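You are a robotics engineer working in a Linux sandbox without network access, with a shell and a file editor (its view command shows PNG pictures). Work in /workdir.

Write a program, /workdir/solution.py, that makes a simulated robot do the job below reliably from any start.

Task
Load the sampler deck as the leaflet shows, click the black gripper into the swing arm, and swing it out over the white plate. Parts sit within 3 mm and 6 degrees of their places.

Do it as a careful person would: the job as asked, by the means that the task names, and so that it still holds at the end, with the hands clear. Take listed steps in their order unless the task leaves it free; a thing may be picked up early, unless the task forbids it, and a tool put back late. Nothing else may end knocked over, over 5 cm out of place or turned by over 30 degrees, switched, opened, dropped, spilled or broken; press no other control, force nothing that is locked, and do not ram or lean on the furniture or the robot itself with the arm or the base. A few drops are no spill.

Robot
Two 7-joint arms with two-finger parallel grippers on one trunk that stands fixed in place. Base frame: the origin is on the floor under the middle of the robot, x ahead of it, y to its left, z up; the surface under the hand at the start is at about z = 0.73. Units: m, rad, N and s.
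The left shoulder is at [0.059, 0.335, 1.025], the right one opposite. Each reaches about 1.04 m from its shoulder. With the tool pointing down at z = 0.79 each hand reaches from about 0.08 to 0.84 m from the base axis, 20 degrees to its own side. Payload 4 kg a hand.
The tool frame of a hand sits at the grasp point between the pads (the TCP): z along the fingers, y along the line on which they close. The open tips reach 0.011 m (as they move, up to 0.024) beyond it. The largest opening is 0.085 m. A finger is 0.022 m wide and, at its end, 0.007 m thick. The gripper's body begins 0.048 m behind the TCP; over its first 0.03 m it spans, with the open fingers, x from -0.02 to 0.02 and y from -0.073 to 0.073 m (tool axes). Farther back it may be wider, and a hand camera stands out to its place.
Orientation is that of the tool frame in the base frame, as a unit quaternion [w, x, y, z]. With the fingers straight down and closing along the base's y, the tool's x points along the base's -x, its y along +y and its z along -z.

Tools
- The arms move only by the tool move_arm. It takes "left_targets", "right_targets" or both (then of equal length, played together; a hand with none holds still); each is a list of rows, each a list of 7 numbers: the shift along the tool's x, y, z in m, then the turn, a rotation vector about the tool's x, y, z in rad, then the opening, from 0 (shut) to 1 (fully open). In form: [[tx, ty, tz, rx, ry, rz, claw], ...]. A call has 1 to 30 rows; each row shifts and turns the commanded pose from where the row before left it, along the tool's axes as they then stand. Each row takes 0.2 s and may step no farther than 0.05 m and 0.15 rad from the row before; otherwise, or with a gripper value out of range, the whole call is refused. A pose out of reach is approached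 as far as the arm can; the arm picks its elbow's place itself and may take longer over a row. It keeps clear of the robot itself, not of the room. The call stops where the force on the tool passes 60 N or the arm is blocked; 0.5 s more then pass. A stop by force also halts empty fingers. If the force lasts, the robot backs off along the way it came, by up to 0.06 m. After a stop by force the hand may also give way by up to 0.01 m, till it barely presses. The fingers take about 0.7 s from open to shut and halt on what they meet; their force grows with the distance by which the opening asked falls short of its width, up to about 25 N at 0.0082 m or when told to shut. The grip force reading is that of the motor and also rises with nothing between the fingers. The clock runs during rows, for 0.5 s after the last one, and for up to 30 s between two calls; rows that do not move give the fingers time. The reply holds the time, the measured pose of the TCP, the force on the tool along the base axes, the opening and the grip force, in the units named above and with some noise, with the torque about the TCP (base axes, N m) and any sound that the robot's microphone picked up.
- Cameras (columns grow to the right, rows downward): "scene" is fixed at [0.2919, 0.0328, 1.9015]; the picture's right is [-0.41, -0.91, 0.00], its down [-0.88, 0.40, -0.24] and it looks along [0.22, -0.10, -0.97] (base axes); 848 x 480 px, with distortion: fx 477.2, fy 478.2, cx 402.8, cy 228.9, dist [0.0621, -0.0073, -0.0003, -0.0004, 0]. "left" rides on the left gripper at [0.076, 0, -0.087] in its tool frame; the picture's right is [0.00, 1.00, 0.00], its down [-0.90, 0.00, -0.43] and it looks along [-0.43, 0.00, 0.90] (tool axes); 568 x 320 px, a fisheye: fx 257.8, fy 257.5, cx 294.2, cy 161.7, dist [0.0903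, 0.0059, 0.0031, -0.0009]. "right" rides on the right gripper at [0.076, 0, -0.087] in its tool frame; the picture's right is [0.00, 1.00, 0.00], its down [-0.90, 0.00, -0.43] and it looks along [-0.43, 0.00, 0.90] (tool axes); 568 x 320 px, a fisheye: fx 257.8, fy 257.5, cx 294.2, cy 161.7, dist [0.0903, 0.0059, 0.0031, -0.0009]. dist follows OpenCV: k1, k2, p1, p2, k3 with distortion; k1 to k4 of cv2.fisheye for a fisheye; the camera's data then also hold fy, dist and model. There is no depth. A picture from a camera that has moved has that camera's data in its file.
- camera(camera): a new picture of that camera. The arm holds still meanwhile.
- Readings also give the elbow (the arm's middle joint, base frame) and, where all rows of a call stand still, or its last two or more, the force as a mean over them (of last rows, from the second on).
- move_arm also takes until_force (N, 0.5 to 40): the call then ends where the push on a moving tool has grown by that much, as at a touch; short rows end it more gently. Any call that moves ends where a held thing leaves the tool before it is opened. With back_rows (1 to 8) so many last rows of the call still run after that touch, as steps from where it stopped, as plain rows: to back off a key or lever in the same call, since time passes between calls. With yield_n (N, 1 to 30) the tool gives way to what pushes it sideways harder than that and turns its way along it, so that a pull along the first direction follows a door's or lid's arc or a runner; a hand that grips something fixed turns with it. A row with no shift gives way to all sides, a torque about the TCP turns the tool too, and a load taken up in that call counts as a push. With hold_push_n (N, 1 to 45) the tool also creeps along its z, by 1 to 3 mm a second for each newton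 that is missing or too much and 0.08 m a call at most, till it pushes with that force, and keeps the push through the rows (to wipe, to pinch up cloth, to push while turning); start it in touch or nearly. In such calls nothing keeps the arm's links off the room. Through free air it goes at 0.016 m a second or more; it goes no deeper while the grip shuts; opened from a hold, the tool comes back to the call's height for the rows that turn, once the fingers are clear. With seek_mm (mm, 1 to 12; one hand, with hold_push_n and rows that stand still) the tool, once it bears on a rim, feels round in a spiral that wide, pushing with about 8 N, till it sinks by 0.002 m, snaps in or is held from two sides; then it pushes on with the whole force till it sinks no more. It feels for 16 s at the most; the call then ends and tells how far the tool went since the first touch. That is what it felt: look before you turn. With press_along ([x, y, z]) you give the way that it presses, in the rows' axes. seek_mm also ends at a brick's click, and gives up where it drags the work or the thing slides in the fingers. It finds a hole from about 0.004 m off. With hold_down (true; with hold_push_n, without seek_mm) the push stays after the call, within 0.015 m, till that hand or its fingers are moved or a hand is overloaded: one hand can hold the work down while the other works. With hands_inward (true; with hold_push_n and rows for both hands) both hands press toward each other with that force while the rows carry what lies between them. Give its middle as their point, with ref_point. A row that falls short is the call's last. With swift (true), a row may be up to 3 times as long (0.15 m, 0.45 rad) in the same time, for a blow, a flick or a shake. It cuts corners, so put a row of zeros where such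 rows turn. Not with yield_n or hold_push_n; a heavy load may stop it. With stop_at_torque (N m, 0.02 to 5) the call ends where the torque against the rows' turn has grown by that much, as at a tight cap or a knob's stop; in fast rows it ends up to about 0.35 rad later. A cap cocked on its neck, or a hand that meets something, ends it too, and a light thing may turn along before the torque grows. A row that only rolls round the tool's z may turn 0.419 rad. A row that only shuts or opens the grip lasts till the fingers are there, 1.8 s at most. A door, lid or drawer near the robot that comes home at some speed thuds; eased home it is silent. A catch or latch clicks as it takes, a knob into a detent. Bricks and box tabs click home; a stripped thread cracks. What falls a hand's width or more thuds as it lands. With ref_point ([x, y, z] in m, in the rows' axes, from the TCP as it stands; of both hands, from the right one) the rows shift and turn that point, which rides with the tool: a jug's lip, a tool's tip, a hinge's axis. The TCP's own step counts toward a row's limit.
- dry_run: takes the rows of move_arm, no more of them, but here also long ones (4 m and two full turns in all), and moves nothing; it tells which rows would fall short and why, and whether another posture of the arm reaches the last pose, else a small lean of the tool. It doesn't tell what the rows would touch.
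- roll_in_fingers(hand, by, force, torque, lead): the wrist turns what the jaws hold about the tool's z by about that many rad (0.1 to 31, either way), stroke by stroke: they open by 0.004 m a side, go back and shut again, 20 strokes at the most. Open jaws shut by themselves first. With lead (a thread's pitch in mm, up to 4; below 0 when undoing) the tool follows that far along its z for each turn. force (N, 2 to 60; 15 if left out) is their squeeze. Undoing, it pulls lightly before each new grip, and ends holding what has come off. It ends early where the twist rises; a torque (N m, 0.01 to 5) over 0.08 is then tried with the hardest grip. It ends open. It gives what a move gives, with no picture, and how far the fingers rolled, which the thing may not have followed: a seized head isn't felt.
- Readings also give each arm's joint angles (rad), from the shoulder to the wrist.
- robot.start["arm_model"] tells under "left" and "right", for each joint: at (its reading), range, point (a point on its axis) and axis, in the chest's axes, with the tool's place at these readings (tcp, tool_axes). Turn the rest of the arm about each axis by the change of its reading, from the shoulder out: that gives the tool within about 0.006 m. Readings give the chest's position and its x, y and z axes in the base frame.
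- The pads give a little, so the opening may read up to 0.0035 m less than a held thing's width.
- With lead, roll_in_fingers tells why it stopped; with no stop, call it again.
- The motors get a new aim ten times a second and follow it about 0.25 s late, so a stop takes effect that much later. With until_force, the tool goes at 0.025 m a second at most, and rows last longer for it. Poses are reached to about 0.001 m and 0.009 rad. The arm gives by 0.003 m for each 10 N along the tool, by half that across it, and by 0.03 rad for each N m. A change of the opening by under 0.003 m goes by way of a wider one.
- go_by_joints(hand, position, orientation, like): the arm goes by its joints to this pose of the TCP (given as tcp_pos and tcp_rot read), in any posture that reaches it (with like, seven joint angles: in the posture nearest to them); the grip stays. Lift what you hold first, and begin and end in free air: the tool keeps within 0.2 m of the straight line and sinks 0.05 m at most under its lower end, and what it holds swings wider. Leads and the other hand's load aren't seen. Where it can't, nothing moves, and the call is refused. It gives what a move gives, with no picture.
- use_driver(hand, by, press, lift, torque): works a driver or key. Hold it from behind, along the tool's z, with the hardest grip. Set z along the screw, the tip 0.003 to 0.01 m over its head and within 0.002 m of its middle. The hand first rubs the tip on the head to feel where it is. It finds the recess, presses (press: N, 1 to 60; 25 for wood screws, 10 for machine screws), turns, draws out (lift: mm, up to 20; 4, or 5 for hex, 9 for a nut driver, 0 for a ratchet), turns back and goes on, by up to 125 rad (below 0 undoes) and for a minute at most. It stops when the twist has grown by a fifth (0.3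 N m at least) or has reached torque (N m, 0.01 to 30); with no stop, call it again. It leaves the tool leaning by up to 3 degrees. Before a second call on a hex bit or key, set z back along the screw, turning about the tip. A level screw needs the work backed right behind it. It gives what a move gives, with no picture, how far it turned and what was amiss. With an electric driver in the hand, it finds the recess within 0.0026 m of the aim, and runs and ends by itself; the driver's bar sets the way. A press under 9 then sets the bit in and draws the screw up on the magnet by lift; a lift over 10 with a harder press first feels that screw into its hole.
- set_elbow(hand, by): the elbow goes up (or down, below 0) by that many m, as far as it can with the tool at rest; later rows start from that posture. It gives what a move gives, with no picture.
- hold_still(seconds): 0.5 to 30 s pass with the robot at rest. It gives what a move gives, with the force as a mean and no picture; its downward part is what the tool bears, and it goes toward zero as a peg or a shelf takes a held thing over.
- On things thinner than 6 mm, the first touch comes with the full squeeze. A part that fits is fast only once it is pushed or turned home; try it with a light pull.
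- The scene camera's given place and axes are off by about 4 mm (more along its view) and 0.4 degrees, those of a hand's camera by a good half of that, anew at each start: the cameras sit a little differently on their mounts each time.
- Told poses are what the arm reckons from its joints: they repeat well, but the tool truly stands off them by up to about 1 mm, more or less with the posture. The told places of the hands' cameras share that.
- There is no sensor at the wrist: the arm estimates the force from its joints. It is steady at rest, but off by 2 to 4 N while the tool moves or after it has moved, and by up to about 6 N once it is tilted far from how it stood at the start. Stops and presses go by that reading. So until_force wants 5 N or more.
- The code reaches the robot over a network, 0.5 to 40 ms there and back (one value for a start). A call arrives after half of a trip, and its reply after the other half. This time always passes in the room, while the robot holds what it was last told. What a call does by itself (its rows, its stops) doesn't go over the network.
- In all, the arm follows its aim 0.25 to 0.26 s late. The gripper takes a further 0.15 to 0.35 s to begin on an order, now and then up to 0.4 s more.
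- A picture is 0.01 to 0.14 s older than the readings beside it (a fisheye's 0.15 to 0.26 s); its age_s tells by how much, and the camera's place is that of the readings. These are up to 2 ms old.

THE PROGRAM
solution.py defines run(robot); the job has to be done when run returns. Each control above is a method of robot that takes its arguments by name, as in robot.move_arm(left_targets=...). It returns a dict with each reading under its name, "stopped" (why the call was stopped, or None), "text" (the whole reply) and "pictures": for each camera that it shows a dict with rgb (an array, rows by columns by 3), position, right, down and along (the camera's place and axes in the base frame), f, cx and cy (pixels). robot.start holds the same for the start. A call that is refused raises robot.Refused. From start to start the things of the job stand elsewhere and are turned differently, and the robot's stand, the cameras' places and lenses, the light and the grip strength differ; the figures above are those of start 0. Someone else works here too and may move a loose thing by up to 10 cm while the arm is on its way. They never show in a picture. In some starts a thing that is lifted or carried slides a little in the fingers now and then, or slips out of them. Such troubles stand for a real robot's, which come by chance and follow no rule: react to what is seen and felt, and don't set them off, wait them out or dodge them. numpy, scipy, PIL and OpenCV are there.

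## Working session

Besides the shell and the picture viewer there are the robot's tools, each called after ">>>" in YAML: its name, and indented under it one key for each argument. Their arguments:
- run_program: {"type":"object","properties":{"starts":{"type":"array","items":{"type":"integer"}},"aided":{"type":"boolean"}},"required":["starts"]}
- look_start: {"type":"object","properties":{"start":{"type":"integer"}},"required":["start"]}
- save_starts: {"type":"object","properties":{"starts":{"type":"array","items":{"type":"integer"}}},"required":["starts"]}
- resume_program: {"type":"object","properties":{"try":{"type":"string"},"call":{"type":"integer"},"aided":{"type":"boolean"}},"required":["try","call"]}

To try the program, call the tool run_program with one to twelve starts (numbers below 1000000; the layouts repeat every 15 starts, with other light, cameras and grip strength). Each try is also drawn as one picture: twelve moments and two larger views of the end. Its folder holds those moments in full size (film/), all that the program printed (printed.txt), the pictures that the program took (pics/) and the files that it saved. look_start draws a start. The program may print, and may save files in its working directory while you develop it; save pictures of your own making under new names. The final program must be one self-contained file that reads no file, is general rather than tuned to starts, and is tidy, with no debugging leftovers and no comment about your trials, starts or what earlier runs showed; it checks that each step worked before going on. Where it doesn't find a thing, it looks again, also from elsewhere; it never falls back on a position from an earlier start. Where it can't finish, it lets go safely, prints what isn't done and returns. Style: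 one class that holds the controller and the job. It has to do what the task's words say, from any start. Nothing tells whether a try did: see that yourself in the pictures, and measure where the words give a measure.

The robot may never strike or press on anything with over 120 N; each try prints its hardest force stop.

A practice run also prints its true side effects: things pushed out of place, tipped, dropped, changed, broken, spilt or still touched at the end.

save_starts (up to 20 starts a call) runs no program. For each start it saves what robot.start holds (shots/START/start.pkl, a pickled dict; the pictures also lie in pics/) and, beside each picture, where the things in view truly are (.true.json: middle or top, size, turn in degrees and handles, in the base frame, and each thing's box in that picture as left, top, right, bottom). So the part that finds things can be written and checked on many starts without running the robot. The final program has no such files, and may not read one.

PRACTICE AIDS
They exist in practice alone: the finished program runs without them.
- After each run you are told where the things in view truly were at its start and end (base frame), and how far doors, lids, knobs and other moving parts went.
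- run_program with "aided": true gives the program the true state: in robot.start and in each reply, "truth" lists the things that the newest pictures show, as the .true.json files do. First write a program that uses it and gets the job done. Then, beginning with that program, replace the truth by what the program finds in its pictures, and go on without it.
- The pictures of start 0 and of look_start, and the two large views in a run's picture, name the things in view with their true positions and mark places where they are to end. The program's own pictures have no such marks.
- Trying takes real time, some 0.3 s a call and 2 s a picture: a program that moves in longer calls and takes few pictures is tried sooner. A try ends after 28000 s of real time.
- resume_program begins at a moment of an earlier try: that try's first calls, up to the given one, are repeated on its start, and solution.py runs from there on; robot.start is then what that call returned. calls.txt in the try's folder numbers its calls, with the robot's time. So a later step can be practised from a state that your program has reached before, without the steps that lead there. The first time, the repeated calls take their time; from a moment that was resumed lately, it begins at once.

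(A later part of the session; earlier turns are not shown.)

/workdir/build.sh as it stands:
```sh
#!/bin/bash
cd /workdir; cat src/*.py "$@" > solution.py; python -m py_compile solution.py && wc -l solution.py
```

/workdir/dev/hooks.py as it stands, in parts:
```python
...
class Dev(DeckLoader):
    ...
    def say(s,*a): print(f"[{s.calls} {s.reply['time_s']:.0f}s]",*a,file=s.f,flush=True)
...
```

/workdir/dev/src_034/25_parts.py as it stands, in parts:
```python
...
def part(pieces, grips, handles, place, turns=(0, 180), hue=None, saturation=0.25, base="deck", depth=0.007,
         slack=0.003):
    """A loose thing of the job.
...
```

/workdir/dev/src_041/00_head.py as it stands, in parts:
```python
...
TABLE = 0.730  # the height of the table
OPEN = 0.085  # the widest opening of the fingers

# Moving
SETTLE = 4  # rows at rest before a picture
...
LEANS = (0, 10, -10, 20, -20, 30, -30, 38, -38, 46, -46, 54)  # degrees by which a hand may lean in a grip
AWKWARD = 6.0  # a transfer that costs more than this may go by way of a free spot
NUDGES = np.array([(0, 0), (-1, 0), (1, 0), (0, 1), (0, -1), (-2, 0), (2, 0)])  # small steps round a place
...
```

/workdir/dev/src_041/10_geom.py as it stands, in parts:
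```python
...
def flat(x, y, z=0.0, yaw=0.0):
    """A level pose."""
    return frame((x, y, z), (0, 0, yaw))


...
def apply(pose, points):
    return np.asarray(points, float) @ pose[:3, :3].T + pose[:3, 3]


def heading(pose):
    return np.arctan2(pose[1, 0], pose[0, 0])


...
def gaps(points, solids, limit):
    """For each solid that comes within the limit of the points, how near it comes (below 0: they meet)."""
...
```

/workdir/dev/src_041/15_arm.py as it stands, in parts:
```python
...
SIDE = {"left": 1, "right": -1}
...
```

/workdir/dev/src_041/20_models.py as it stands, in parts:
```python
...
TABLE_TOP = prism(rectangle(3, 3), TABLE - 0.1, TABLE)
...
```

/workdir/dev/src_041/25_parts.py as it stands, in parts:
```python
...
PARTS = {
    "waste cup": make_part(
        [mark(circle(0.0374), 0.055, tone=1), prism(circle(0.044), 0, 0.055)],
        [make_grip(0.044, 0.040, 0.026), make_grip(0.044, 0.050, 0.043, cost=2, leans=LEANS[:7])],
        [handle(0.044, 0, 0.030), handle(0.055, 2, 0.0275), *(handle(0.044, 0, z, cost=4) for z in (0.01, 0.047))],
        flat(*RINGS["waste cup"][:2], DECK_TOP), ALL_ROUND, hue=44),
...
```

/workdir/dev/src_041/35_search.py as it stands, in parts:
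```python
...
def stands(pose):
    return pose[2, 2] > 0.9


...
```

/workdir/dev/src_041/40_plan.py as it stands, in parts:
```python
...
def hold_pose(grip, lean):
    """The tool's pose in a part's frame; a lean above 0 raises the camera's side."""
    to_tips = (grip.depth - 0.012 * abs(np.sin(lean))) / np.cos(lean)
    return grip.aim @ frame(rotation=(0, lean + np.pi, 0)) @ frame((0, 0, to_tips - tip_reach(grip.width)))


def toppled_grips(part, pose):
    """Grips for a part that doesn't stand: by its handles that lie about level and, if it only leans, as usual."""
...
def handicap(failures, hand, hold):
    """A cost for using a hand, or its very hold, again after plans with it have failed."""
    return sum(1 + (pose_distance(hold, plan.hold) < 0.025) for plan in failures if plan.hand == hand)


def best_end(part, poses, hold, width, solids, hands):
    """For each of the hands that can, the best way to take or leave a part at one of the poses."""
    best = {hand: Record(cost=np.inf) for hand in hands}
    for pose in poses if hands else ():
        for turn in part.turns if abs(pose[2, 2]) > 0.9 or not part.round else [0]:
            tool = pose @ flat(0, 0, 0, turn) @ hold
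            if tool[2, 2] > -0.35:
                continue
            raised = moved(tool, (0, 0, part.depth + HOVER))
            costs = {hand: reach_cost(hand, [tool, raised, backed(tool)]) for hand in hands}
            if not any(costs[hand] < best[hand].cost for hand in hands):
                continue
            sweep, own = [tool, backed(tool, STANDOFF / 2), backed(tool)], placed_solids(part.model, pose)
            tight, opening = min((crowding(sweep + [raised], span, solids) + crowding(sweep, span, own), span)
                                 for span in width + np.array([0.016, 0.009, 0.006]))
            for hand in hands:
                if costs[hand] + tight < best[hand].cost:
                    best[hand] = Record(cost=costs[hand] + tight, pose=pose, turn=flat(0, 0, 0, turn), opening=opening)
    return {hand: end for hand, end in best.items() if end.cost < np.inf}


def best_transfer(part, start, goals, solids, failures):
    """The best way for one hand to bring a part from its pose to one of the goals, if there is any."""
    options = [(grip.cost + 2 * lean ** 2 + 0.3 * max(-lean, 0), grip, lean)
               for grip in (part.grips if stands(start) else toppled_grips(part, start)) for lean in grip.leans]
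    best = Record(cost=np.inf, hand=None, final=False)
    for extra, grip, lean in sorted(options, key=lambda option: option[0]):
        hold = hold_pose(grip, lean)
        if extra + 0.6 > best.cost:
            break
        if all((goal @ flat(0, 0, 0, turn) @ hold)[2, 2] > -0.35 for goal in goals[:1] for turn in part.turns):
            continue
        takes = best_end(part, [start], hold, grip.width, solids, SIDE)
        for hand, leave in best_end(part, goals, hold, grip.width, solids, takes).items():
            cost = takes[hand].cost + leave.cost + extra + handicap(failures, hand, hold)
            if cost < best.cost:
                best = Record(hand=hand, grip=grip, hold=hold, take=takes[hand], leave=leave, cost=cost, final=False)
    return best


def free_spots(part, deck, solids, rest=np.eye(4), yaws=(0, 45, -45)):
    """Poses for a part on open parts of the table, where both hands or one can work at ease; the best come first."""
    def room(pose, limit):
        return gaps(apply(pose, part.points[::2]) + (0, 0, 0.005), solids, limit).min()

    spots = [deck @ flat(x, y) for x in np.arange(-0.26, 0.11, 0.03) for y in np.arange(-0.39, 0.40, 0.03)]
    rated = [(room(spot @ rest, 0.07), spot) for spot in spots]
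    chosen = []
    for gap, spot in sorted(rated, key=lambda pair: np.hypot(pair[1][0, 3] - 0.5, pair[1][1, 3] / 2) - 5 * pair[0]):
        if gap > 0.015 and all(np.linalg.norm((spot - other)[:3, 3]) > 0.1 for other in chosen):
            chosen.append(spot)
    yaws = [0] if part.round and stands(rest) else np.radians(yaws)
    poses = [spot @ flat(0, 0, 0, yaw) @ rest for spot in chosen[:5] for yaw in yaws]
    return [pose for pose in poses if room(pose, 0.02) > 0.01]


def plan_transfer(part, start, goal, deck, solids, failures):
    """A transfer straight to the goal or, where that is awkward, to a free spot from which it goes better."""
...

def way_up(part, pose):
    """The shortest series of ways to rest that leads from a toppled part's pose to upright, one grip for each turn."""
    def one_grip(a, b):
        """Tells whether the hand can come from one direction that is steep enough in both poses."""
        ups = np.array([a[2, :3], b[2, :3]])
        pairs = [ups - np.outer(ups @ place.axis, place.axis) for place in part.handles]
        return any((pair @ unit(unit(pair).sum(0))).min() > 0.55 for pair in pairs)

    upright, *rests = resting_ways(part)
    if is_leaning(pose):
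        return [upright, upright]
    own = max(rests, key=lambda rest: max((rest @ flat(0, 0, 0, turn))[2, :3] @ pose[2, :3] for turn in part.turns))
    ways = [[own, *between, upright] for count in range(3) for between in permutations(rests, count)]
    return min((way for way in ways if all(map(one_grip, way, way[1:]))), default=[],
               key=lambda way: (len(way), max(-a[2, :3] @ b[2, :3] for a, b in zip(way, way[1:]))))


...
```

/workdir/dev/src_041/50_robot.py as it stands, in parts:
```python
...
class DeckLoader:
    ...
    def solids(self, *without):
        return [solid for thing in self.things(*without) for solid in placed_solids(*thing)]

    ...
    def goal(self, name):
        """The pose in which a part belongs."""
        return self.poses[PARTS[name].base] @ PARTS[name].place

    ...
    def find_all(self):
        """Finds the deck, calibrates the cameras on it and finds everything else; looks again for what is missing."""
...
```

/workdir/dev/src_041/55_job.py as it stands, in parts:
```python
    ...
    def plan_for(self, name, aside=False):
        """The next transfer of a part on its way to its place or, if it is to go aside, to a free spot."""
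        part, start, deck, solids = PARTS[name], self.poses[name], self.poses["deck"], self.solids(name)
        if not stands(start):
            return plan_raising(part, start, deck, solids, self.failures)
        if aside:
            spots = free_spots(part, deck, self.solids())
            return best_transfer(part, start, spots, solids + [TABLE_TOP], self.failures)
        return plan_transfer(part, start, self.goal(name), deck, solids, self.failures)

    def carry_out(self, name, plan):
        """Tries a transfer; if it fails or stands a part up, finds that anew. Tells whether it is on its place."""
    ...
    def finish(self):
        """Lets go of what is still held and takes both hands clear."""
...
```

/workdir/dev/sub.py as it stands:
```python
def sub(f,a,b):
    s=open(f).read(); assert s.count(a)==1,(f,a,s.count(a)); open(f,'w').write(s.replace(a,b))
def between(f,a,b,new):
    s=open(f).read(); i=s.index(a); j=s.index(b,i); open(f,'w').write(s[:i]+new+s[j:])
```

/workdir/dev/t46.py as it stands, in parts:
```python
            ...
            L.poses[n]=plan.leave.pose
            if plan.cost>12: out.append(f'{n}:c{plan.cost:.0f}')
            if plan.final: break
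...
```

```bash
cd /workdir && cat > /tmp/e.py <<'EOF'
exec(open('dev/sub.py').read())
f='src/40_plan.py'
sub(f,'''                                 for span in width + np.array([0.016, 0.009, 0.006]))''',
'''                                 for span in np.minimum(width + np.array([0.016, 0.009, 0.006]), OPEN))''')
between(f,'def best_transfer','def free_spots','''def best_transfer(part, start, goals, solids, failures, slant=0.0):
    """The best way for one hand to bring a part from its pose to one of the goals, if there is any.

    With a slant the fingers come turned by that angle, and the part swivels to them as they shut.
    """
    options = [(grip.cost + 2 * lean ** 2 + 0.3 * max(-lean, 0), grip, lean)
               for grip in (part.grips if stands(start) else toppled_grips(part, start)) for lean in grip.leans]
    best = Record(cost=np.inf, hand=None, final=False)
    for extra, grip, lean in sorted(options, key=lambda option: option[0]):
        hold, swivel = hold_pose(grip, lean), grip.aim @ flat(0, 0, 0, slant) @ inverse(grip.aim)
        if extra + 0.6 > best.cost:
            break
        if all((goal @ flat(0, 0, 0, turn) @ hold)[2, 2] > -0.35 for goal in goals[:1] for turn in part.turns):
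            continue
        span = (grip.width + FINGER * abs(np.sin(slant))) / np.cos(slant)
        takes = best_end(part, [start], swivel @ hold, span, solids, SIDE)
        for hand, leave in best_end(part, goals, hold, grip.width, solids, takes).items():
            take = Record(turn=takes[hand].turn @ swivel, opening=takes[hand].opening)
            cost = takes[hand].cost + leave.cost + extra + handicap(failures, hand, hold)
            if cost < best.cost and (not slant or room_round(part, start @ take.turn, solids, 0.01) > 0.003):
                best = Record(hand=hand, grip=grip, hold=hold, take=take, leave=leave, cost=cost, final=False)
    return best


def room_round(part, pose, solids, limit):
    """How much room there is round a part at a pose, up to a limit."""
    return gaps(apply(pose, part.points[::2]) + (0, 0, 0.005), solids, limit).min()


''')
sub(f,'''    def room(pose, limit):
        return gaps(apply(pose, part.points[::2]) + (0, 0, 0.005), solids, limit).min()

''','')
sub(f,'(room(spot @ rest, 0.07), spot)','(room_round(part, spot @ rest, solids, 0.07), spot)')
sub(f,'if room(pose, 0.02) > 0.01]','if room_round(part, pose, solids, 0.02) > 0.01]')
sub(f,'''def way_up(part, pose):''','''def plan_fetching(part, start, deck, solids, failures):
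    """A transfer to a free spot for a far part that lies so that the fingers can only come at it aslant."""
    spots = free_spots(part, deck, solids)
    for size in np.radians(SLANTS):
        plans = [best_transfer(part, start, spots, solids + [TABLE_TOP], failures, slant) for slant in (size, -size)]
        plan = min(plans, key=lambda plan: plan.cost)
        if plan.hand:
            break
    return plan


def way_up(part, pose):''')
f='src/00_head.py'
sub(f,'''OPEN = 0.085  # the widest opening of the fingers
''','''OPEN = 0.085  # the widest opening of the fingers
FINGER = 0.022  # the width of a finger
''')
sub(f,'''AWKWARD =''','''SLANTS = (12, 22, 32, 42)  # degrees by which the fingers may come aslant at a part that can't be gripped squarely
AWKWARD =''')
f='src/55_job.py'
sub(f,'''        return plan_transfer(part, start, self.goal(name), deck, solids, self.failures)
''','''        plan = plan_transfer(part, start, self.goal(name), deck, solids, self.failures)
        return plan if plan.hand or part.round else plan_fetching(part, start, deck, solids, self.failures)
''')
EOF
python /tmp/e.py && grep -n "take\.\(cost\|pose\)" src/*.py dev/hooks.py; sed -i 's/^for seed in range(int(sys.argv\[1\]),int(os.environ.get(.N.,80)),int(sys.argv\[2\])):/for seed in (eval(os.environ["SEEDS"]) if "SEEDS" in os.environ else range(int(os.environ.get("N",80))))[int(sys.argv[1])::int(sys.argv[2])]:/' dev/t46.py && sed -i "s/            if plan.cost>12: out.append(f'{n}:c{plan.cost:.0f}')/            sl=np.degrees(wrap(heading(plan.take.turn),np.pi))\n            if not P.round and abs(sl)>1: out.append(f'{n}:slant{sl:.0f} w{plan.grip.width} op{plan.take.opening:.3f} r{reach(start):.3f}')\n&/" dev/t46.py && SEEDS="[0,8,23,55,59,75,78]" dev/both.sh dev/t46.py; cat /tmp/o
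```

```text
# {'waste cup': [0.016, 0.022], 'dye vial': [0.011, 0.019], 'tube block': [0.001, 0.017], 'blue trough': [0.013, 0.023], 'orange trough': [0.014, 0.016], 'tip rack': [0.022, 0.026], 'purple tube': [0.002, 0.009], 'green tube': [0.026, 0.027], 'yellow tube': [0.019, 0.02], 'red tube': [0.008, 0.026], 'assay plate': [0.015, 0.015], 'plate cover': [0.003, 0.012], 'black gripper': [0.002, 0.003]} 0.9225573152926597
0 0 ['orange trough:slant12 w0.028 op0.049 r0.780'] 36s
8 8 ['orange trough:slant-12 w0.028 op0.049 r0.748'] 32s
23 8 ['assay plate:slant22 w0.054 op0.083 r0.775'] 33s
55 10 ['assay plate:slant32 w0.054 op0.085 r0.802'] 38s
59 14 ['orange trough:slant-42 w0.028 op0.073 r0.774'] 40s
75 0 ['orange trough:slant12 w0.028 op0.049 r0.816'] 38s
78 3 ['plate cover:slant12 w0.008 op0.029 r0.842'] 38s
```

```bash
cd /workdir && cat > dev/slant.py <<'EOF'


def run(robot):
    d=Dev(robot)
    try:
        d.find_all()
        k=int(abs(d.poses['waste cup'][0,3])*1000)
        for i,name in enumerate(['assay plate','orange trough','blue trough','tip rack','tube block','plate cover']):
            part=PARTS[name]; d.failures=[]
            sizes=SLANTS[:3] if part.grips[0].width>0.04 else SLANTS
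            size=sizes[(k+i)%len(sizes)]
            for sl in (size,-size):
                start=d.poses[name]; solids=d.solids(name)
                plan=best_transfer(part,start,free_spots(part,d.poses['deck'],solids),solids+[TABLE_TOP],[],np.radians(sl))
                if plan.hand:
                    d.say('######',name,'slant',sl,'yaw before %.0f'%np.degrees(heading(start)))
                    d.carry_out(name,plan)
                    d.say('yaw after %.0f'%np.degrees(heading(d.poses[name])))
                    break
        d.finish()
    except Exception: print(traceback.format_exc()[-400:]); d.say(traceback.format_exc()[-900:])
EOF
./build.sh dev/hooks.py dev/slant.py
```

```text
1975 solution.py
```

>>> run_program:
  starts: [0,4,9,12]
  aided: true

```text
start 0: the program ran to its end; ended at 220 s after 108 calls; force stops 0; side effects: none; picture: runs/044_start0/film.png
truly, at the start (base frame, m): tip rack middle [0.479, 0.197, 0.757], turned 39.0 degrees; tube block middle [0.406, -0.037, 0.745], turned -43.0 degrees; blue trough middle [0.559, 0.398, 0.751], turned -135.0 degrees; orange trough middle [0.64, 0.257, 0.751], turned -64.0 degrees; assay plate middle [0.498, -0.441, 0.739], turned -98.0 degrees; plate cover middle [0.68, -0.322, 0.741], turned -118.0 degrees; dye vial middle [0.72, -0.433, 0.761], turned 23.0 degrees; waste cup middle [0.927, -0.39, 0.757], turned 35.0 degrees; red cryo tube middle [0.885, 0.189, 0.762], turned 45.0 degrees; yellow cryo tube middle [0.837, 0.199, 0.762], turned 163.0 degrees; green cryo tube middle [0.629, 0.152, 0.762], turned -175.0 degrees; purple cryo tube middle [0.669, 0.18, 0.762], turned 117.0 degrees; plate gripper middle [0.463, -0.205, 0.782], turned 50.0 degrees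; swing arm middle [0.705, -0.2, 0.849], turned to 0.0 degrees (shut 0.0, open 90.0); roller middle [0.545, -0.501, 0.742], turned -90.0 degrees; blue fitting middle [0.411, 0.518, 0.736], turned 0.0 degrees
truly, at the end (base frame, m): tip rack middle [0.513, 0.179, 0.757], turned -50.0 degrees; tube block middle [0.395, 0.001, 0.745], turned 90.0 degrees; blue trough middle [0.516, 0.329, 0.751], turned 135.0 degrees; orange trough middle [0.604, 0.268, 0.751], turned -45.0 degrees; assay plate middle [0.367, 0.119, 0.739], turned -95.0 degrees; plate cover middle [0.681, -0.317, 0.741], turned -166.0 degrees; dye vial middle [0.72, -0.433, 0.761], turned 23.0 degrees; waste cup middle [0.927, -0.39, 0.757], turned 35.0 degrees; red cryo tube middle [0.885, 0.189, 0.762], turned 45.0 degrees; yellow cryo tube middle [0.837, 0.199, 0.762], turned 163.0 degrees; green cryo tube middle [0.629, 0.152, 0.762], turned -175.0 degrees; purple cryo tube middle [0.669, 0.18, 0.762], turned 117.0 degrees; plate gripper middle [0.463, -0.205, 0.782], turned 50.0 degrees; blue fitting middle [0.411, 0.518, 0.736], turned 0.0 degrees; green fitting middle [0.448, 0.53, 0.736], turned 0.0 degrees; yellow fitting middle [0.374, 0.53, 0.736], turned 0.0 degrees
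truly, parts that move: swing arm turns from 0 (shut) to 90 (open) degrees: 0 at the start, 0 to 0 on the way, 0 at the end
Setback with the plate cover: the grip has the wrong width.

start 4: the program ran to its end; ended at 207 s after 96 calls; force stops 0; side effects: none; picture: runs/044_start4/film.png
truly, at the start (base frame, m): tip rack middle [0.595, 0.398, 0.757], turned 5.0 degrees; tube block middle [0.439, 0.052, 0.745], turned 104.0 degrees; blue trough middle [0.762, 0.142, 0.751], turned -171.0 degrees; orange trough middle [0.451, 0.257, 0.751], turned -169.0 degrees; assay plate middle [0.723, -0.374, 0.739], turned -148.0 degrees; plate cover middle [0.672, -0.257, 0.741], turned -85.0 degrees; dye vial middle [0.597, -0.333, 0.761], turned 6.0 degrees; waste cup middle [0.831, -0.305, 0.757], turned 79.0 degrees; red cryo tube middle [0.64, 0.207, 0.762], turned -97.0 degrees; yellow cryo tube middle [0.722, 0.388, 0.762], turned 88.0 degrees; green cryo tube middle [0.669, 0.333, 0.762], turned -142.0 degrees; purple cryo tube middle [0.882, 0.226, 0.762], turned -64.0 degrees; plate gripper middle [0.494, -0.353, 0.782], turned -146.0 degrees; swing arm middle [0.705, -0.15, 0.849], turned to 0.0 degrees (shut 0.0, open 90.0); cryo tube stand middle [0.79, 0.275, 0.742], turned -90.0 degrees; roller middle [0.545, -0.451, 0.742], turned -90.0 degrees
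truly, at the end (base frame, m): tip rack middle [0.516, 0.35, 0.757], turned 90.0 degrees; tube block middle [0.395, 0.021, 0.745], turned -90.0 degrees; blue trough middle [0.762, 0.142, 0.751], turned -171.0 degrees; orange trough middle [0.515, 0.26, 0.751], turned -90.0 degrees; assay plate middle [0.398, -0.099, 0.739], turned -95.0 degrees; plate cover middle [0.672, -0.257, 0.741], turned -85.0 degrees; dye vial middle [0.597, -0.333, 0.761], turned 6.0 degrees; waste cup middle [0.831, -0.305, 0.757], turned 79.0 degrees; yellow cryo tube middle [0.722, 0.388, 0.762], turned 88.0 degrees; purple cryo tube middle [0.882, 0.226, 0.762], turned -64.0 degrees; plate gripper middle [0.494, -0.353, 0.782], turned -146.0 degrees; blue fitting middle [0.411, 0.568, 0.736], turned 0.0 degrees; yellow fitting middle [0.374, 0.58, 0.736], turned 0.0 degrees; green fitting middle [0.448, 0.58, 0.736], turned 0.0 degrees; white fitting middle [0.337, 0.568, 0.736], turned 0.0 degrees; red fitting middle [0.3, 0.58, 0.736], turned 0.0 degrees
truly, parts that move: swing arm turns from 0 (shut) to 90 (open) degrees: 0 at the start, 0 to 0 on the way, 0 at the end
Setback with the plate cover: it is not in the fingers as it should be.

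start 9: the program ran to its end; ended at 221 s after 109 calls; force stops 0; side effects: none; picture: runs/044_start9/film.png
truly, at the start (base frame, m): tip rack middle [0.368, 0.121, 0.757], turned -71.0 degrees; tube block middle [0.616, 0.373, 0.745], turned 177.0 degrees; blue trough middle [0.448, 0.299, 0.751], turned 19.0 degrees; orange trough middle [0.786, 0.457, 0.751], turned 138.0 degrees; assay plate middle [0.583, -0.295, 0.739], turned -74.0 degrees; plate cover middle [0.647, -0.199, 0.741], turned -85.0 degrees; dye vial middle [0.367, -0.298, 0.761], turned 27.0 degrees; waste cup middle [0.824, -0.259, 0.757], turned -82.0 degrees; red cryo tube middle [0.696, 0.14, 0.762], turned 127.0 degrees; yellow cryo tube middle [0.528, 0.281, 0.762], turned 143.0 degrees; green cryo tube middle [0.859, 0.286, 0.762], turned 169.0 degrees; purple cryo tube middle [0.634, 0.233, 0.762], turned 41.0 degrees; plate gripper middle [0.38, -0.122, 0.782], turned -73.0 degrees; swing arm middle [0.655, -0.1, 0.849], turned to 0.0 degrees (shut 0.0, open 90.0); cryo tube stand middle [0.74, 0.325, 0.742], turned -90.0 degrees; roller middle [0.495, -0.401, 0.742], turned -90.0 degrees
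truly, at the end (base frame, m): tip rack middle [0.435, 0.28, 0.757], turned 45.0 degrees; tube block middle [0.584, 0.43, 0.745], turned -90.0 degrees; blue trough middle [0.435, 0.371, 0.751], turned 90.0 degrees; orange trough middle [0.316, 0.251, 0.751], turned -90.0 degrees; assay plate middle [0.376, 0.011, 0.739], turned 44.0 degrees; plate cover middle [0.646, -0.289, 0.741], turned -112.0 degrees; dye vial middle [0.367, -0.298, 0.761], turned 27.0 degrees; waste cup middle [0.824, -0.259, 0.757], turned -82.0 degrees; red cryo tube middle [0.696, 0.14, 0.762], turned 127.0 degrees; yellow cryo tube middle [0.528, 0.281, 0.762], turned 143.0 degrees; green cryo tube middle [0.859, 0.286, 0.762], turned 169.0 degrees; purple cryo tube middle [0.634, 0.233, 0.762], turned 41.0 degrees; plate gripper middle [0.38, -0.122, 0.782], turned -73.0 degrees; green fitting middle [0.398, 0.63, 0.736], turned 0.0 degrees; blue fitting middle [0.361, 0.618, 0.736], turned 0.0 degrees; roller middle [0.495, -0.485, 0.742], turned -90.0 degrees
truly, parts that move: swing arm turns from 0 (shut) to 90 (open) degrees: 0 at the start, 0 to 0 on the way, 0 at the end

start 12: the program ran to its end; ended at 241 s after 114 calls; force stops 0; side effects: none; picture: runs/044_start12/film.png
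truly, at the start (base frame, m): tip rack middle [0.37, 0.151, 0.757], turned 28.0 degrees; tube block middle [0.363, -0.05, 0.745], turned 38.0 degrees; blue trough middle [0.558, 0.055, 0.751], turned -93.0 degrees; orange trough middle [0.54, 0.221, 0.751], turned -108.0 degrees; assay plate middle [0.39, -0.263, 0.739], turned 110.0 degrees; plate cover middle [0.635, -0.412, 0.741], turned -97.0 degrees; dye vial middle [0.728, -0.292, 0.761], turned 32.0 degrees; waste cup middle [0.755, -0.524, 0.757], turned 32.0 degrees; red cryo tube middle [0.648, 0.221, 0.762], turned -179.0 degrees; yellow cryo tube middle [0.721, 0.269, 0.762], turned 141.0 degrees; green cryo tube middle [0.464, 0.111, 0.762], turned 174.0 degrees; purple cryo tube middle [0.681, 0.084, 0.762], turned 138.0 degrees; plate gripper middle [0.597, -0.518, 0.782], turned -139.0 degrees; swing arm middle [0.655, -0.3, 0.849], turned to 0.0 degrees (shut 0.0, open 90.0); roller middle [0.495, -0.601, 0.742], turned -90.0 degrees
truly, at the end (base frame, m): tip rack middle [0.494, 0.23, 0.757], turned 84.0 degrees; tube block middle [0.301, -0.051, 0.745], turned 42.0 degrees; blue trough middle [0.558, 0.078, 0.751], turned 45.0 degrees; orange trough middle [0.616, 0.141, 0.751], turned -90.0 degrees; assay plate middle [0.39, -0.262, 0.739], turned 114.0 degrees; plate cover middle [0.634, -0.413, 0.741], turned -97.0 degrees; dye vial middle [0.728, -0.292, 0.761], turned 32.0 degrees; waste cup middle [0.755, -0.524, 0.757], turned 32.0 degrees; red cryo tube middle [0.648, 0.221, 0.762], turned -179.0 degrees; yellow cryo tube middle [0.721, 0.269, 0.762], turned 141.0 degrees; green cryo tube middle [0.464, 0.111, 0.762], turned 174.0 degrees; purple cryo tube middle [0.681, 0.084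, 0.762], turned 138.0 degrees; plate gripper middle [0.597, -0.518, 0.782], turned -139.0 degrees; roller middle [0.495, -0.601, 0.742], turned -90.0 degrees; roller middle [0.495, -0.643, 0.742], turned -90.0 degrees; green fitting middle [0.398, 0.43, 0.736], turned 0.0 degrees
truly, parts that move: swing arm turns from 0 (shut) to 90 (open) degrees: 0 at the start, 0 to 0 on the way, 0 at the end
Setback with the assay plate: the grip has the wrong width.
Setback with the tube block: the fingers met something.
Setback with the plate cover: it is not in the fingers as it should be.
```

```bash
cd /workdir && cp dev/final_041.py solution.py; for s in 0 4 9 12; do echo "--- $s"; grep -v "found\|align" runs/044_start$s/log.txt | cut -c1-150 | awk '/######/{n=0} {n++; if(n<=6 || /SETBACK|yaw after|seat|astray/) print}' ; done
```

```text
--- 0
[26 32s] ###### assay plate slant 32 yaw before 171
[26 32s] ===== assay plate right w 0.054 turn 0 RELAY lean -10 cost 3.3 [85.0, 70.0]
[29 57s] take  v17 [0.3, 0.0, 0.0] [0.0, 0.0, 0.0] agr 0.92 m 0.92 n397 TRUE-est [0, 1, 0] tilt 0
[32 63s] grip F[-2.1, -0.6, 0.1] op0.0567 g24.7
[33 63s] held  v18 [1.0, -0.2, 1.5] [-0.0, 0.2, 0.5] agr 0.15 m 0.15 n345 TRUE-est [2, 1, -1] tilt 0
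[36 70s] held  v19 [-0.1, -0.1, -0.2] [-0.0, -0.0, 0.1] agr 0.16 m 0.16 n346 TRUE-est [2, 1, 0] tilt 1
[38 74s] seat [-0.4, 0.4, -0.2, -4.3, 0.9, 0.5] F[-1.3, -0.1, 2.8] op0.0564 g24.2
[40 78s] yaw after -0
[40 78s] ###### orange trough slant 42 yaw before 26
[40 78s] ===== orange trough left w 0.028 turn 0 RELAY lean -0 cost 1.1 [73.5, 44.0]
[43 89s] take  v20 [-0.5, 0.3, 0.0] [0.0, 0.0, -0.1] agr 0.91 m 0.88 n150 TRUE-est [0, 0, -1] tilt 0
[46 96s] grip F[-0.4, -1.2, 0.9] op0.0279 g24.7
[47 96s] held  v21 [1.9, 0.2, 0.0] [0.0, -0.1, 0.4] agr 0.49 m 0.48 n104 TRUE-est [2, 0, 1] tilt 0
[50 99s] held  v22 [0.1, 0.1, 0.4] [0.0, 0.0, 0.1] agr 0.47 m 0.46 n105 TRUE-est [2, -1, 0] tilt 0
[52 102s] seat [0.3, -0.0, 0.4, -2.0, 0.4, -1.3] F[0.7, 0.0, 2.5] op0.0279 g25.0
[54 107s] yaw after 45
[54 107s] ###### blue trough slant 12 yaw before 135
[54 107s] ===== blue trough left w 0.028 turn 0 RELAY lean -10 cost 1.2 [49.3, 44.0]
[56 112s] take  v23 [-0.2, -0.2, 0.0] [0.0, 0.0, 0.3] agr 0.81 m 0.78 n150 TRUE-est [-1, 1, -1] tilt 0
[59 119s] grip F[-0.6, -0.6, 1.4] op0.0285 g24.5
[60 119s] held  v24 [-0.1, 0.6, 0.8] [0.0, -0.0, -0.5] agr 0.74 m 0.72 n101 TRUE-est [-1, -1, 1] tilt 0
[63 125s] held  v25 [-0.0, -0.4, 0.4] [0.1, 0.0, 0.0] agr 0.64 m 0.62 n101 TRUE-est [0, 0, 0] tilt 0
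[65 128s] seat [0.8, 0.8, -0.6, 1.9, 3.5, 1.5] F[1.6, -0.4, 2.1] op0.0279 g25.0
[67 132s] yaw after 45
[67 132s] ###### tip rack slant 32 yaw before 129
[67 132s] ===== tip rack left w 0.05 turn 0 RELAY lean -0 cost 1.1 [85.0, 66.0]
[69 139s] take  v26 [-0.3, -0.4, 0.0] [0.0, 0.0, -0.0] agr 0.73 m 0.73 n483 TRUE-est [-1, 1, 0] tilt 0
[72 146s] grip F[-0.8, -1.0, 1.9] op0.0524 g23.8
[73 146s] held  v27 [1.1, -0.3, 0.7] [0.0, 0.1, 0.2] agr 0.18 m 0.18 n378 TRUE-est [2, 0, 0] tilt 0
[76 152s] held  v28 [0.1, -0.0, -0.3] [-0.0, -0.0, 0.1] agr 0.17 m 0.17 n377 TRUE-est [2, 0, 0] tilt 0
[78 155s] seat [0.1, -0.0, 0.2, -2.6, 2.7, -3.3] F[-0.5, 0.0, 2.1] op0.0524 g24.1
[80 160s] yaw after 45
[80 160s] ###### tube block slant 32 yaw before 47
[80 160s] ===== tube block left w 0.034 turn 0 RELAY lean -0 cost 1.1 [69.8, 50.0]
[82 164s] take  v29 [-0.4, -0.0, 0.0] [0.0, 0.0, -0.1] agr 0.83 m 0.83 n202 TRUE-est [0, 0, 0] tilt 0
[85 170s] grip F[0.1, 0.4, 1.7] op0.0341 g24.1
[86 170s] held  v30 [1.2, 0.5, 0.5] [0.0, 0.0, -0.1] agr 0.67 m 0.67 n139 TRUE-est [0, -1, 0] tilt 0
[89 176s] held  v31 [0.0, 0.6, 0.1] [0.0, -0.0, 0.0] agr 0.69 m 0.69 n139 TRUE-est [0, -1, 0] tilt 0
[91 179s] seat [-0.2, -0.2, -0.2, 2.6, 0.3, -3.4] F[-0.7, -0.6, -0.3] op0.0341 g24.2
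[93 184s] yaw after -0
[93 184s] ###### plate cover slant 42 yaw before 152
[93 184s] ===== plate cover right w 0.032 turn 90 RELAY lean -0 cost 2.1 [78.9, 48.0]
[96 194s] take  v32 [2.1, -1.4, 0.0] [0.0, 0.0, -0.1] agr 0.56 m 0.55 n132 TRUE-est [-2, 2, 0] tilt 0
[99 201s] grip F[-1.7, -0.3, 0.1] op0.0081 g24.4
[99 201s] note plate cover SETBACK the grip has the wrong width
[107 215s] astray plate cover m 0.47 [680.7, -317.2, 729.4] up 1.00 TRUE-est [0, 0, 1] tilt 0
[107 215s] yaw after 104
--- 4
[26 32s] ###### assay plate slant 22 yaw before 122
[26 32s] ===== assay plate right w 0.054 turn 0 RELAY lean -0 cost 1.4 [83.1, 70.0]
[29 58s] take  v17 [0.1, -0.5, 0.0] [0.0, 0.0, -0.1] agr 0.88 m 0.88 n364 TRUE-est [1, 0, 0] tilt 0
[32 64s] grip F[-0.8, -0.7, 1.0] op0.0564 g37.0
[33 64s] held  v18 [0.2, 0.2, 2.1] [-0.0, 0.1, 0.5] agr 0.15 m 0.15 n345 TRUE-est [3, 0, 0] tilt 0
[36 72s] held  v19 [0.1, 0.0, 0.2] [-0.0, 0.0, 0.1] agr 0.13 m 0.13 n346 TRUE-est [3, 0, -1] tilt 0
[38 75s] seat [0.3, 0.2, -0.2, 6.3, 5.3, 0.8] F[1.2, -1.7, 4.2] op0.0561 g35.9
[40 80s] yaw after -0
[40 80s] ###### orange trough slant 32 yaw before 101
[40 80s] ===== orange trough left w 0.028 turn 0 RELAY lean -0 cost 0.9 [62.8, 44.0]
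[43 88s] take  v20 [0.1, -0.9, 0.0] [0.0, 0.0, -0.0] agr 0.91 m 0.88 n150 TRUE-est [0, 0, -1] tilt 0
[46 94s] grip F[1.3, 0.2, 0.8] op0.0285 g36.8
[47 94s] held  v21 [1.1, 0.9, -0.1] [-0.0, -0.3, -0.7] agr 0.84 m 0.82 n109 TRUE-est [-1, -1, 1] tilt 0
[50 99s] held  v22 [0.0, -0.3, 0.2] [-0.0, -0.0, 0.1] agr 0.81 m 0.79 n109 TRUE-est [-1, -1, 1] tilt 0
[52 102s] seat [0.5, -0.4, 0.2, -1.0, -3.3, 1.8] F[1.9, 0.9, 5.2] op0.0279 g36.9
[54 107s] yaw after -0
[54 107s] ###### tip rack slant 22 yaw before 95
[54 107s] ===== tip rack left w 0.05 turn 0 RELAY lean -0 cost 0.7 [78.8, 66.0]
[56 121s] take  v23 [0.1, -0.7, 0.0] [0.0, 0.0, -0.1] agr 0.86 m 0.86 n482 TRUE-est [0, 0, 0] tilt 0
[59 128s] grip F[0.6, -1.0, 3.1] op0.0504 g37.2
[60 128s] held  v24 [0.7, 0.6, 1.8] [-0.2, 0.0, 1.0] agr 0.61 m 0.61 n371 TRUE-est [-1, 0, -1] tilt 0
[63 133s] held  v25 [-0.4, -0.2, -0.3] [0.0, -0.1, 0.1] agr 0.58 m 0.58 n369 TRUE-est [-1, 0, 0] tilt 0
[65 136s] seat [0.5, 0.2, 0.4, 2.3, -4.7, -0.7] F[1.6, -1.8, 4.6] op0.0504 g36.7
[67 141s] yaw after -0
[67 141s] ###### tube block slant 22 yaw before 14
[67 141s] ===== tube block left w 0.034 turn 0 RELAY lean -0 cost 1.0 [61.6, 50.0]
[69 148s] take  v26 [-0.3, -0.1, 0.0] [0.0, 0.0, -0.2] agr 0.70 m 0.70 n202 TRUE-est [0, 0, 0] tilt 0
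[72 154s] grip F[1.0, -0.9, 2.6] op0.0339 g36.7
[73 154s] held  v27 [1.2, 0.5, 0.4] [0.0, -0.2, -0.0] agr 0.81 m 0.81 n140 TRUE-est [0, 0, 0] tilt 0
[76 161s] held  v28 [-0.6, 0.0, -0.2] [-0.0, 0.0, -0.0] agr 0.61 m 0.61 n140 TRUE-est [-1, 0, 0] tilt 0
[78 165s] seat [0.5, -0.5, 0.4, -4.5, -2.5, -3.8] F[1.3, -0.6, 1.3] op0.0339 g37.1
[80 169s] yaw after -0
[80 169s] ###### plate cover slant 32 yaw before 5
[80 169s] ===== plate cover right w 0.032 turn 90 RELAY lean 10 cost 3.0 [67.5, 48.0]
[83 180s] take  v29 [0.4, -0.1, 0.0] [0.0, 0.0, -0.1] agr 0.57 m 0.56 n132 TRUE-est [1, 0, 0] tilt 0
[86 187s] grip F[0.3, -1.9, 0.7] op0.0315 g35.0
[87 187s] held  v30 [-1.0, -0.2, 0.2] [-0.0, -0.0, 0.0] agr 0.07 m 0.05 n91 TRUE-est [0, 0, 0] tilt 0
[87 187s] note plate cover SETBACK it is not in the fingers as it should be
[95 202s] astray plate cover m 0.47 [671.0, -256.3, 729.4] up 1.00 TRUE-est [1, -1, 1] tilt 0
[95 202s] yaw after 5
--- 9
[26 32s] ###### assay plate slant 32 yaw before 16
[26 32s] ===== assay plate right w 0.054 turn 0 RELAY lean -0 cost 2.2 [85.0, 70.0]
[29 58s] take  v17 [0.1, -0.6, 0.0] [0.0, 0.0, -0.0] agr 0.73 m 0.73 n397 TRUE-est [-1, 0, 0] tilt 0
[32 65s] grip F[-0.8, 1.0, 0.3] op0.0556 g23.2
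[33 65s] held  v18 [-0.5, -0.5, 0.1] [-0.2, 0.2, 2.0] agr 0.31 m 0.31 n339 TRUE-est [0, 0, 1] tilt 0
[36 73s] held  v19 [-0.0, 0.2, 0.4] [-0.1, 0.0, 0.5] agr 0.39 m 0.39 n339 TRUE-est [-1, 0, 1] tilt 0
[38 76s] seat [0.6, 0.3, 0.3, -0.5, -2.0, 4.5] F[0.1, -0.6, 2.8] op0.0556 g22.8
[40 81s] yaw after -45
[40 81s] ###### orange trough slant 22 yaw before 48
[40 81s] ===== orange trough left w 0.028 turn 0 RELAY lean -20 cost 1.9 [55.1, 44.0]
[43 93s] take  v20 [-0.5, -0.1, 0.0] [0.0, 0.0, -0.2] agr 0.86 m 0.84 n150 TRUE-est [0, -1, -1] tilt 0
[46 99s] grip F[1.1, -1.0, -0.4] op0.0279 g23.7
[47 99s] held  v21 [1.6, 0.7, 0.4] [-0.1, -0.1, -0.3] agr 0.60 m 0.59 n94 TRUE-est [0, -1, 0] tilt 0
[50 106s] held  v22 [0.1, -0.7, 0.2] [-0.1, -0.0, 0.1] agr 0.56 m 0.47 n92 TRUE-est [0, 0, 1] tilt 0
[52 110s] seat [0.2, 0.0, -0.6, 6.9, 3.1, -2.4] F[-0.8, 0.4, 2.0] op0.0279 g23.5
[54 114s] yaw after 0
[54 114s] ###### blue trough slant 32 yaw before 109
[54 114s] ===== blue trough left w 0.028 turn 0 RELAY lean -0 cost 0.9 [62.8, 44.0]
[56 118s] take  v23 [0.3, -0.3, 0.0] [0.0, 0.0, 0.1] agr 0.73 m 0.62 n150 TRUE-est [0, 0, -1] tilt 0
[59 125s] grip F[0.7, -0.9, 1.0] op0.0279 g24.2
[60 125s] held  v24 [-1.0, -0.3, 0.5] [-0.1, -0.3, -0.6] agr 0.77 m 0.75 n104 TRUE-est [0, 0, 1] tilt 0
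[63 129s] held  v25 [-0.0, 0.0, -0.0] [-0.0, 0.0, 0.0] agr 0.56 m 0.54 n105 TRUE-est [0, 0, 1] tilt 0
[65 132s] seat [0.0, -0.7, -0.1, -4.7, 0.1, -1.7] F[0.7, 0.4, 3.9] op0.0279 g23.5
[67 137s] yaw after 0
[67 137s] ###### tip rack slant 32 yaw before 19
[67 137s] ===== tip rack left w 0.05 turn 0 RELAY lean -0 cost 2.6 [85.0, 66.0]
[69 145s] take  v26 [-0.3, -0.1, 0.0] [0.0, 0.0, 0.1] agr 0.72 m 0.72 n482 TRUE-est [-1, 0, 0] tilt 0
[72 152s] grip F[-0.7, -0.4, 2.3] op0.0508 g23.7
[73 152s] held  v27 [-0.3, 0.0, 1.6] [0.1, -0.3, 1.7] agr 0.67 m 0.67 n288 TRUE-est [1, 0, 0] tilt 0
[76 157s] held  v28 [-0.2, 0.1, -0.1] [-0.0, 0.0, 0.1] agr 0.64 m 0.64 n289 TRUE-est [1, 0, 0] tilt 1
[78 161s] seat [-0.5, 0.1, -0.5, -0.2, 1.1, -1.0] F[-1.7, 0.2, 1.9] op0.0504 g23.4
[80 165s] yaw after -45
[80 165s] ###### tube block slant 12 yaw before 87
[80 165s] ===== tube block left w 0.034 turn 0 RELAY lean -0 cost 1.1 [55.4, 50.0]
[82 169s] take  v29 [-0.5, -0.1, 0.0] [0.0, 0.0, -0.1] agr 0.73 m 0.73 n165 TRUE-est [0, -1, 0] tilt 0
[85 175s] grip F[0.5, -0.2, -0.4] op0.0341 g23.5
[86 175s] held  v30 [-2.2, 0.1, 0.7] [-0.0, -0.5, 0.0] agr 0.71 m 0.71 n139 TRUE-est [0, 0, 0] tilt 0
[89 180s] held  v31 [0.2, -0.5, 0.5] [-0.0, -0.0, -0.1] agr 0.61 m 0.61 n138 TRUE-est [0, 1, 0] tilt 0
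[91 184s] seat [-0.4, 0.3, -0.3, -4.1, 0.2, -2.0] F[0.1, -0.7, -1.2] op0.0341 g24.0
[93 188s] yaw after 0
[93 188s] ###### plate cover slant 22 yaw before 5
[93 188s] ===== plate cover right w 0.032 turn 90 RELAY lean -20 cost 3.0 [59.4, 48.0]
[97 199s] take  v32 [-0.7, -1.2, 0.0] [0.0, 0.0, 0.2] agr 0.57 m 0.55 n132 TRUE-est [1, 1, 0] tilt 0
[100 205s] grip F[0.6, 0.9, -1.5] op0.0324 g24.0
[101 205s] held  v33 [-0.4, 0.0, 1.2] [-0.0, 0.0, -0.0] agr 0.11 m 0.10 n98 TRUE-est [-1, 0, 0] tilt 0
[104 209s] held  v34 [0.1, -0.1, 0.1] [0.0, -0.0, -0.0] agr 0.13 m 0.12 n100 TRUE-est [-1, 0, 0] tilt 1
[106 212s] seat [0.6, -0.3, -0.2, 6.5, -0.4, 4.6] F[0.2, 0.4, 0.5] op0.0324 g24.0
[108 217s] yaw after 0
--- 12
[26 32s] ###### assay plate slant 12 yaw before 20
[26 32s] ===== assay plate right w 0.054 turn 0 RELAY lean -0 cost 1.5 [75.9, 70.0]
[29 59s] take  v17 [-0.0, 0.1, 0.0] [0.0, 0.0, -0.0] agr 0.87 m 0.87 n364 TRUE-est [1, -1, 0] tilt 0
[32 65s] grip F[-0.7, -0.2, 0.1] op0.0581 g41.8
[32 65s] note assay plate SETBACK the grip has the wrong width
[41 81s] astray assay plate m 0.70 [388.1, -261.0, 729.0] up 1.00 TRUE-est [2, -1, 1] tilt 0
[41 81s] yaw after 24
[41 81s] ###### orange trough slant 32 yaw before 163
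[41 81s] ===== orange trough left w 0.028 turn 0 RELAY lean -0 cost 0.9 [62.8, 44.0]
[44 93s] take  v21 [0.5, 0.1, 0.0] [0.0, 0.0, -0.2] agr 0.89 m 0.86 n150 TRUE-est [1, 0, -1] tilt 0
[47 100s] grip F[-0.1, -0.7, 1.0] op0.0279 g41.5
[48 100s] held  v22 [2.1, -0.3, 0.7] [0.1, 0.1, -0.3] agr 0.53 m 0.52 n103 TRUE-est [2, 0, 1] tilt 0
[51 103s] held  v23 [0.0, 0.2, 0.1] [0.0, 0.0, 0.1] agr 0.54 m 0.53 n105 TRUE-est [3, 1, 1] tilt 0
[53 106s] seat [0.4, 0.9, -0.5, -4.0, 0.1, -2.3] F[-0.9, -3.1, -1.2] op0.0279 g41.2
[55 111s] yaw after -0
[55 111s] ###### blue trough slant 42 yaw before 177
[55 111s] ===== blue trough right w 0.028 turn 0 RELAY lean -0 cost 2.8 [73.5, 44.0]
[58 121s] take  v24 [-0.8, 0.6, 0.0] [0.0, 0.0, 0.2] agr 0.69 m 0.67 n150 TRUE-est [1, -1, -1] tilt 0
[61 128s] grip F[-2.0, 0.6, 0.8] op0.0279 g41.9
[62 128s] held  v25 [-0.1, -1.1, 0.3] [-0.0, -0.7, -0.1] agr 0.36 m 0.35 n106 TRUE-est [-2, 2, 1] tilt 0
[65 133s] held  v26 [-0.0, 0.2, 0.2] [0.0, -0.0, 0.0] agr 0.41 m 0.40 n103 TRUE-est [-3, 2, 0] tilt 0
[67 137s] seat [0.5, 0.2, 1.0, 3.7, 1.6, -4.7] F[-1.5, 0.3, 4.9] op0.0279 g42.0
[69 141s] yaw after -45
[69 141s] ###### tip rack slant 12 yaw before 118
[69 141s] ===== tip rack left w 0.05 turn 0 RELAY lean -0 cost 0.7 [71.8, 66.0]
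[73 152s] take  v27 [-0.0, 0.1, 0.0] [0.0, 0.0, -0.3] agr 0.84 m 0.84 n420 TRUE-est [1, 0, 0] tilt 0
[76 159s] grip F[-0.9, -1.8, -2.3] op0.0527 g41.6
[77 159s] held  v28 [-0.1, -0.3, -0.2] [0.0, -0.2, 0.2] agr 0.15 m 0.15 n355 TRUE-est [0, 1, 1] tilt 0
[80 163s] held  v29 [0.1, -0.1, -0.2] [-0.0, -0.0, -0.0] agr 0.16 m 0.16 n354 TRUE-est [-1, 0, 0] tilt 0
[82 166s] seat [-0.1, -0.1, 0.2, 2.9, -1.1, -0.7] F[-1.6, -0.2, 2.7] op0.0527 g41.2
[84 171s] yaw after -0
[84 171s] ###### tube block slant 22 yaw before 128
[84 171s] ===== tube block right w 0.034 turn 0 RELAY lean -0 cost 1.0 [61.6, 50.0]
[87 180s] take  v30 [-1.0, -1.3, 0.0] [0.0, 0.0, -0.0] agr 0.66 m 0.66 n202 TRUE-est [2, 0, 0] tilt 0
[90 185s] note tube block SETBACK the fingers met something
[98 201s] astray tube block m 0.69 [298.8, -51.1, 728.4] up 1.00 TRUE-est [2, 0, 1] tilt 0
[98 201s] yaw after 131
[98 201s] ###### plate cover slant 32 yaw before 172
[98 201s] ===== plate cover right w 0.032 turn 90 RELAY lean 10 cost 2.4 [67.5, 48.0]
[101 215s] take  v34 [0.8, -1.3, 0.0] [0.0, 0.0, 0.3] agr 0.57 m 0.55 n132 TRUE-est [1, 0, 0] tilt 0
[104 222s] grip F[-0.2, 0.3, 0.5] op0.0313 g42.0
[105 222s] held  v35 [-0.6, -0.6, 0.2] [0.0, 0.2, -0.0] agr 0.07 m 0.05 n90 TRUE-est [-1, 1, 0] tilt 0
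[105 222s] note plate cover SETBACK it is not in the fingers as it should be
[113 236s] astray plate cover m 0.54 [633.2, -411.7, 729.4] up 1.00 TRUE-est [1, -1, 1] tilt 0
[113 236s] yaw after 172
```

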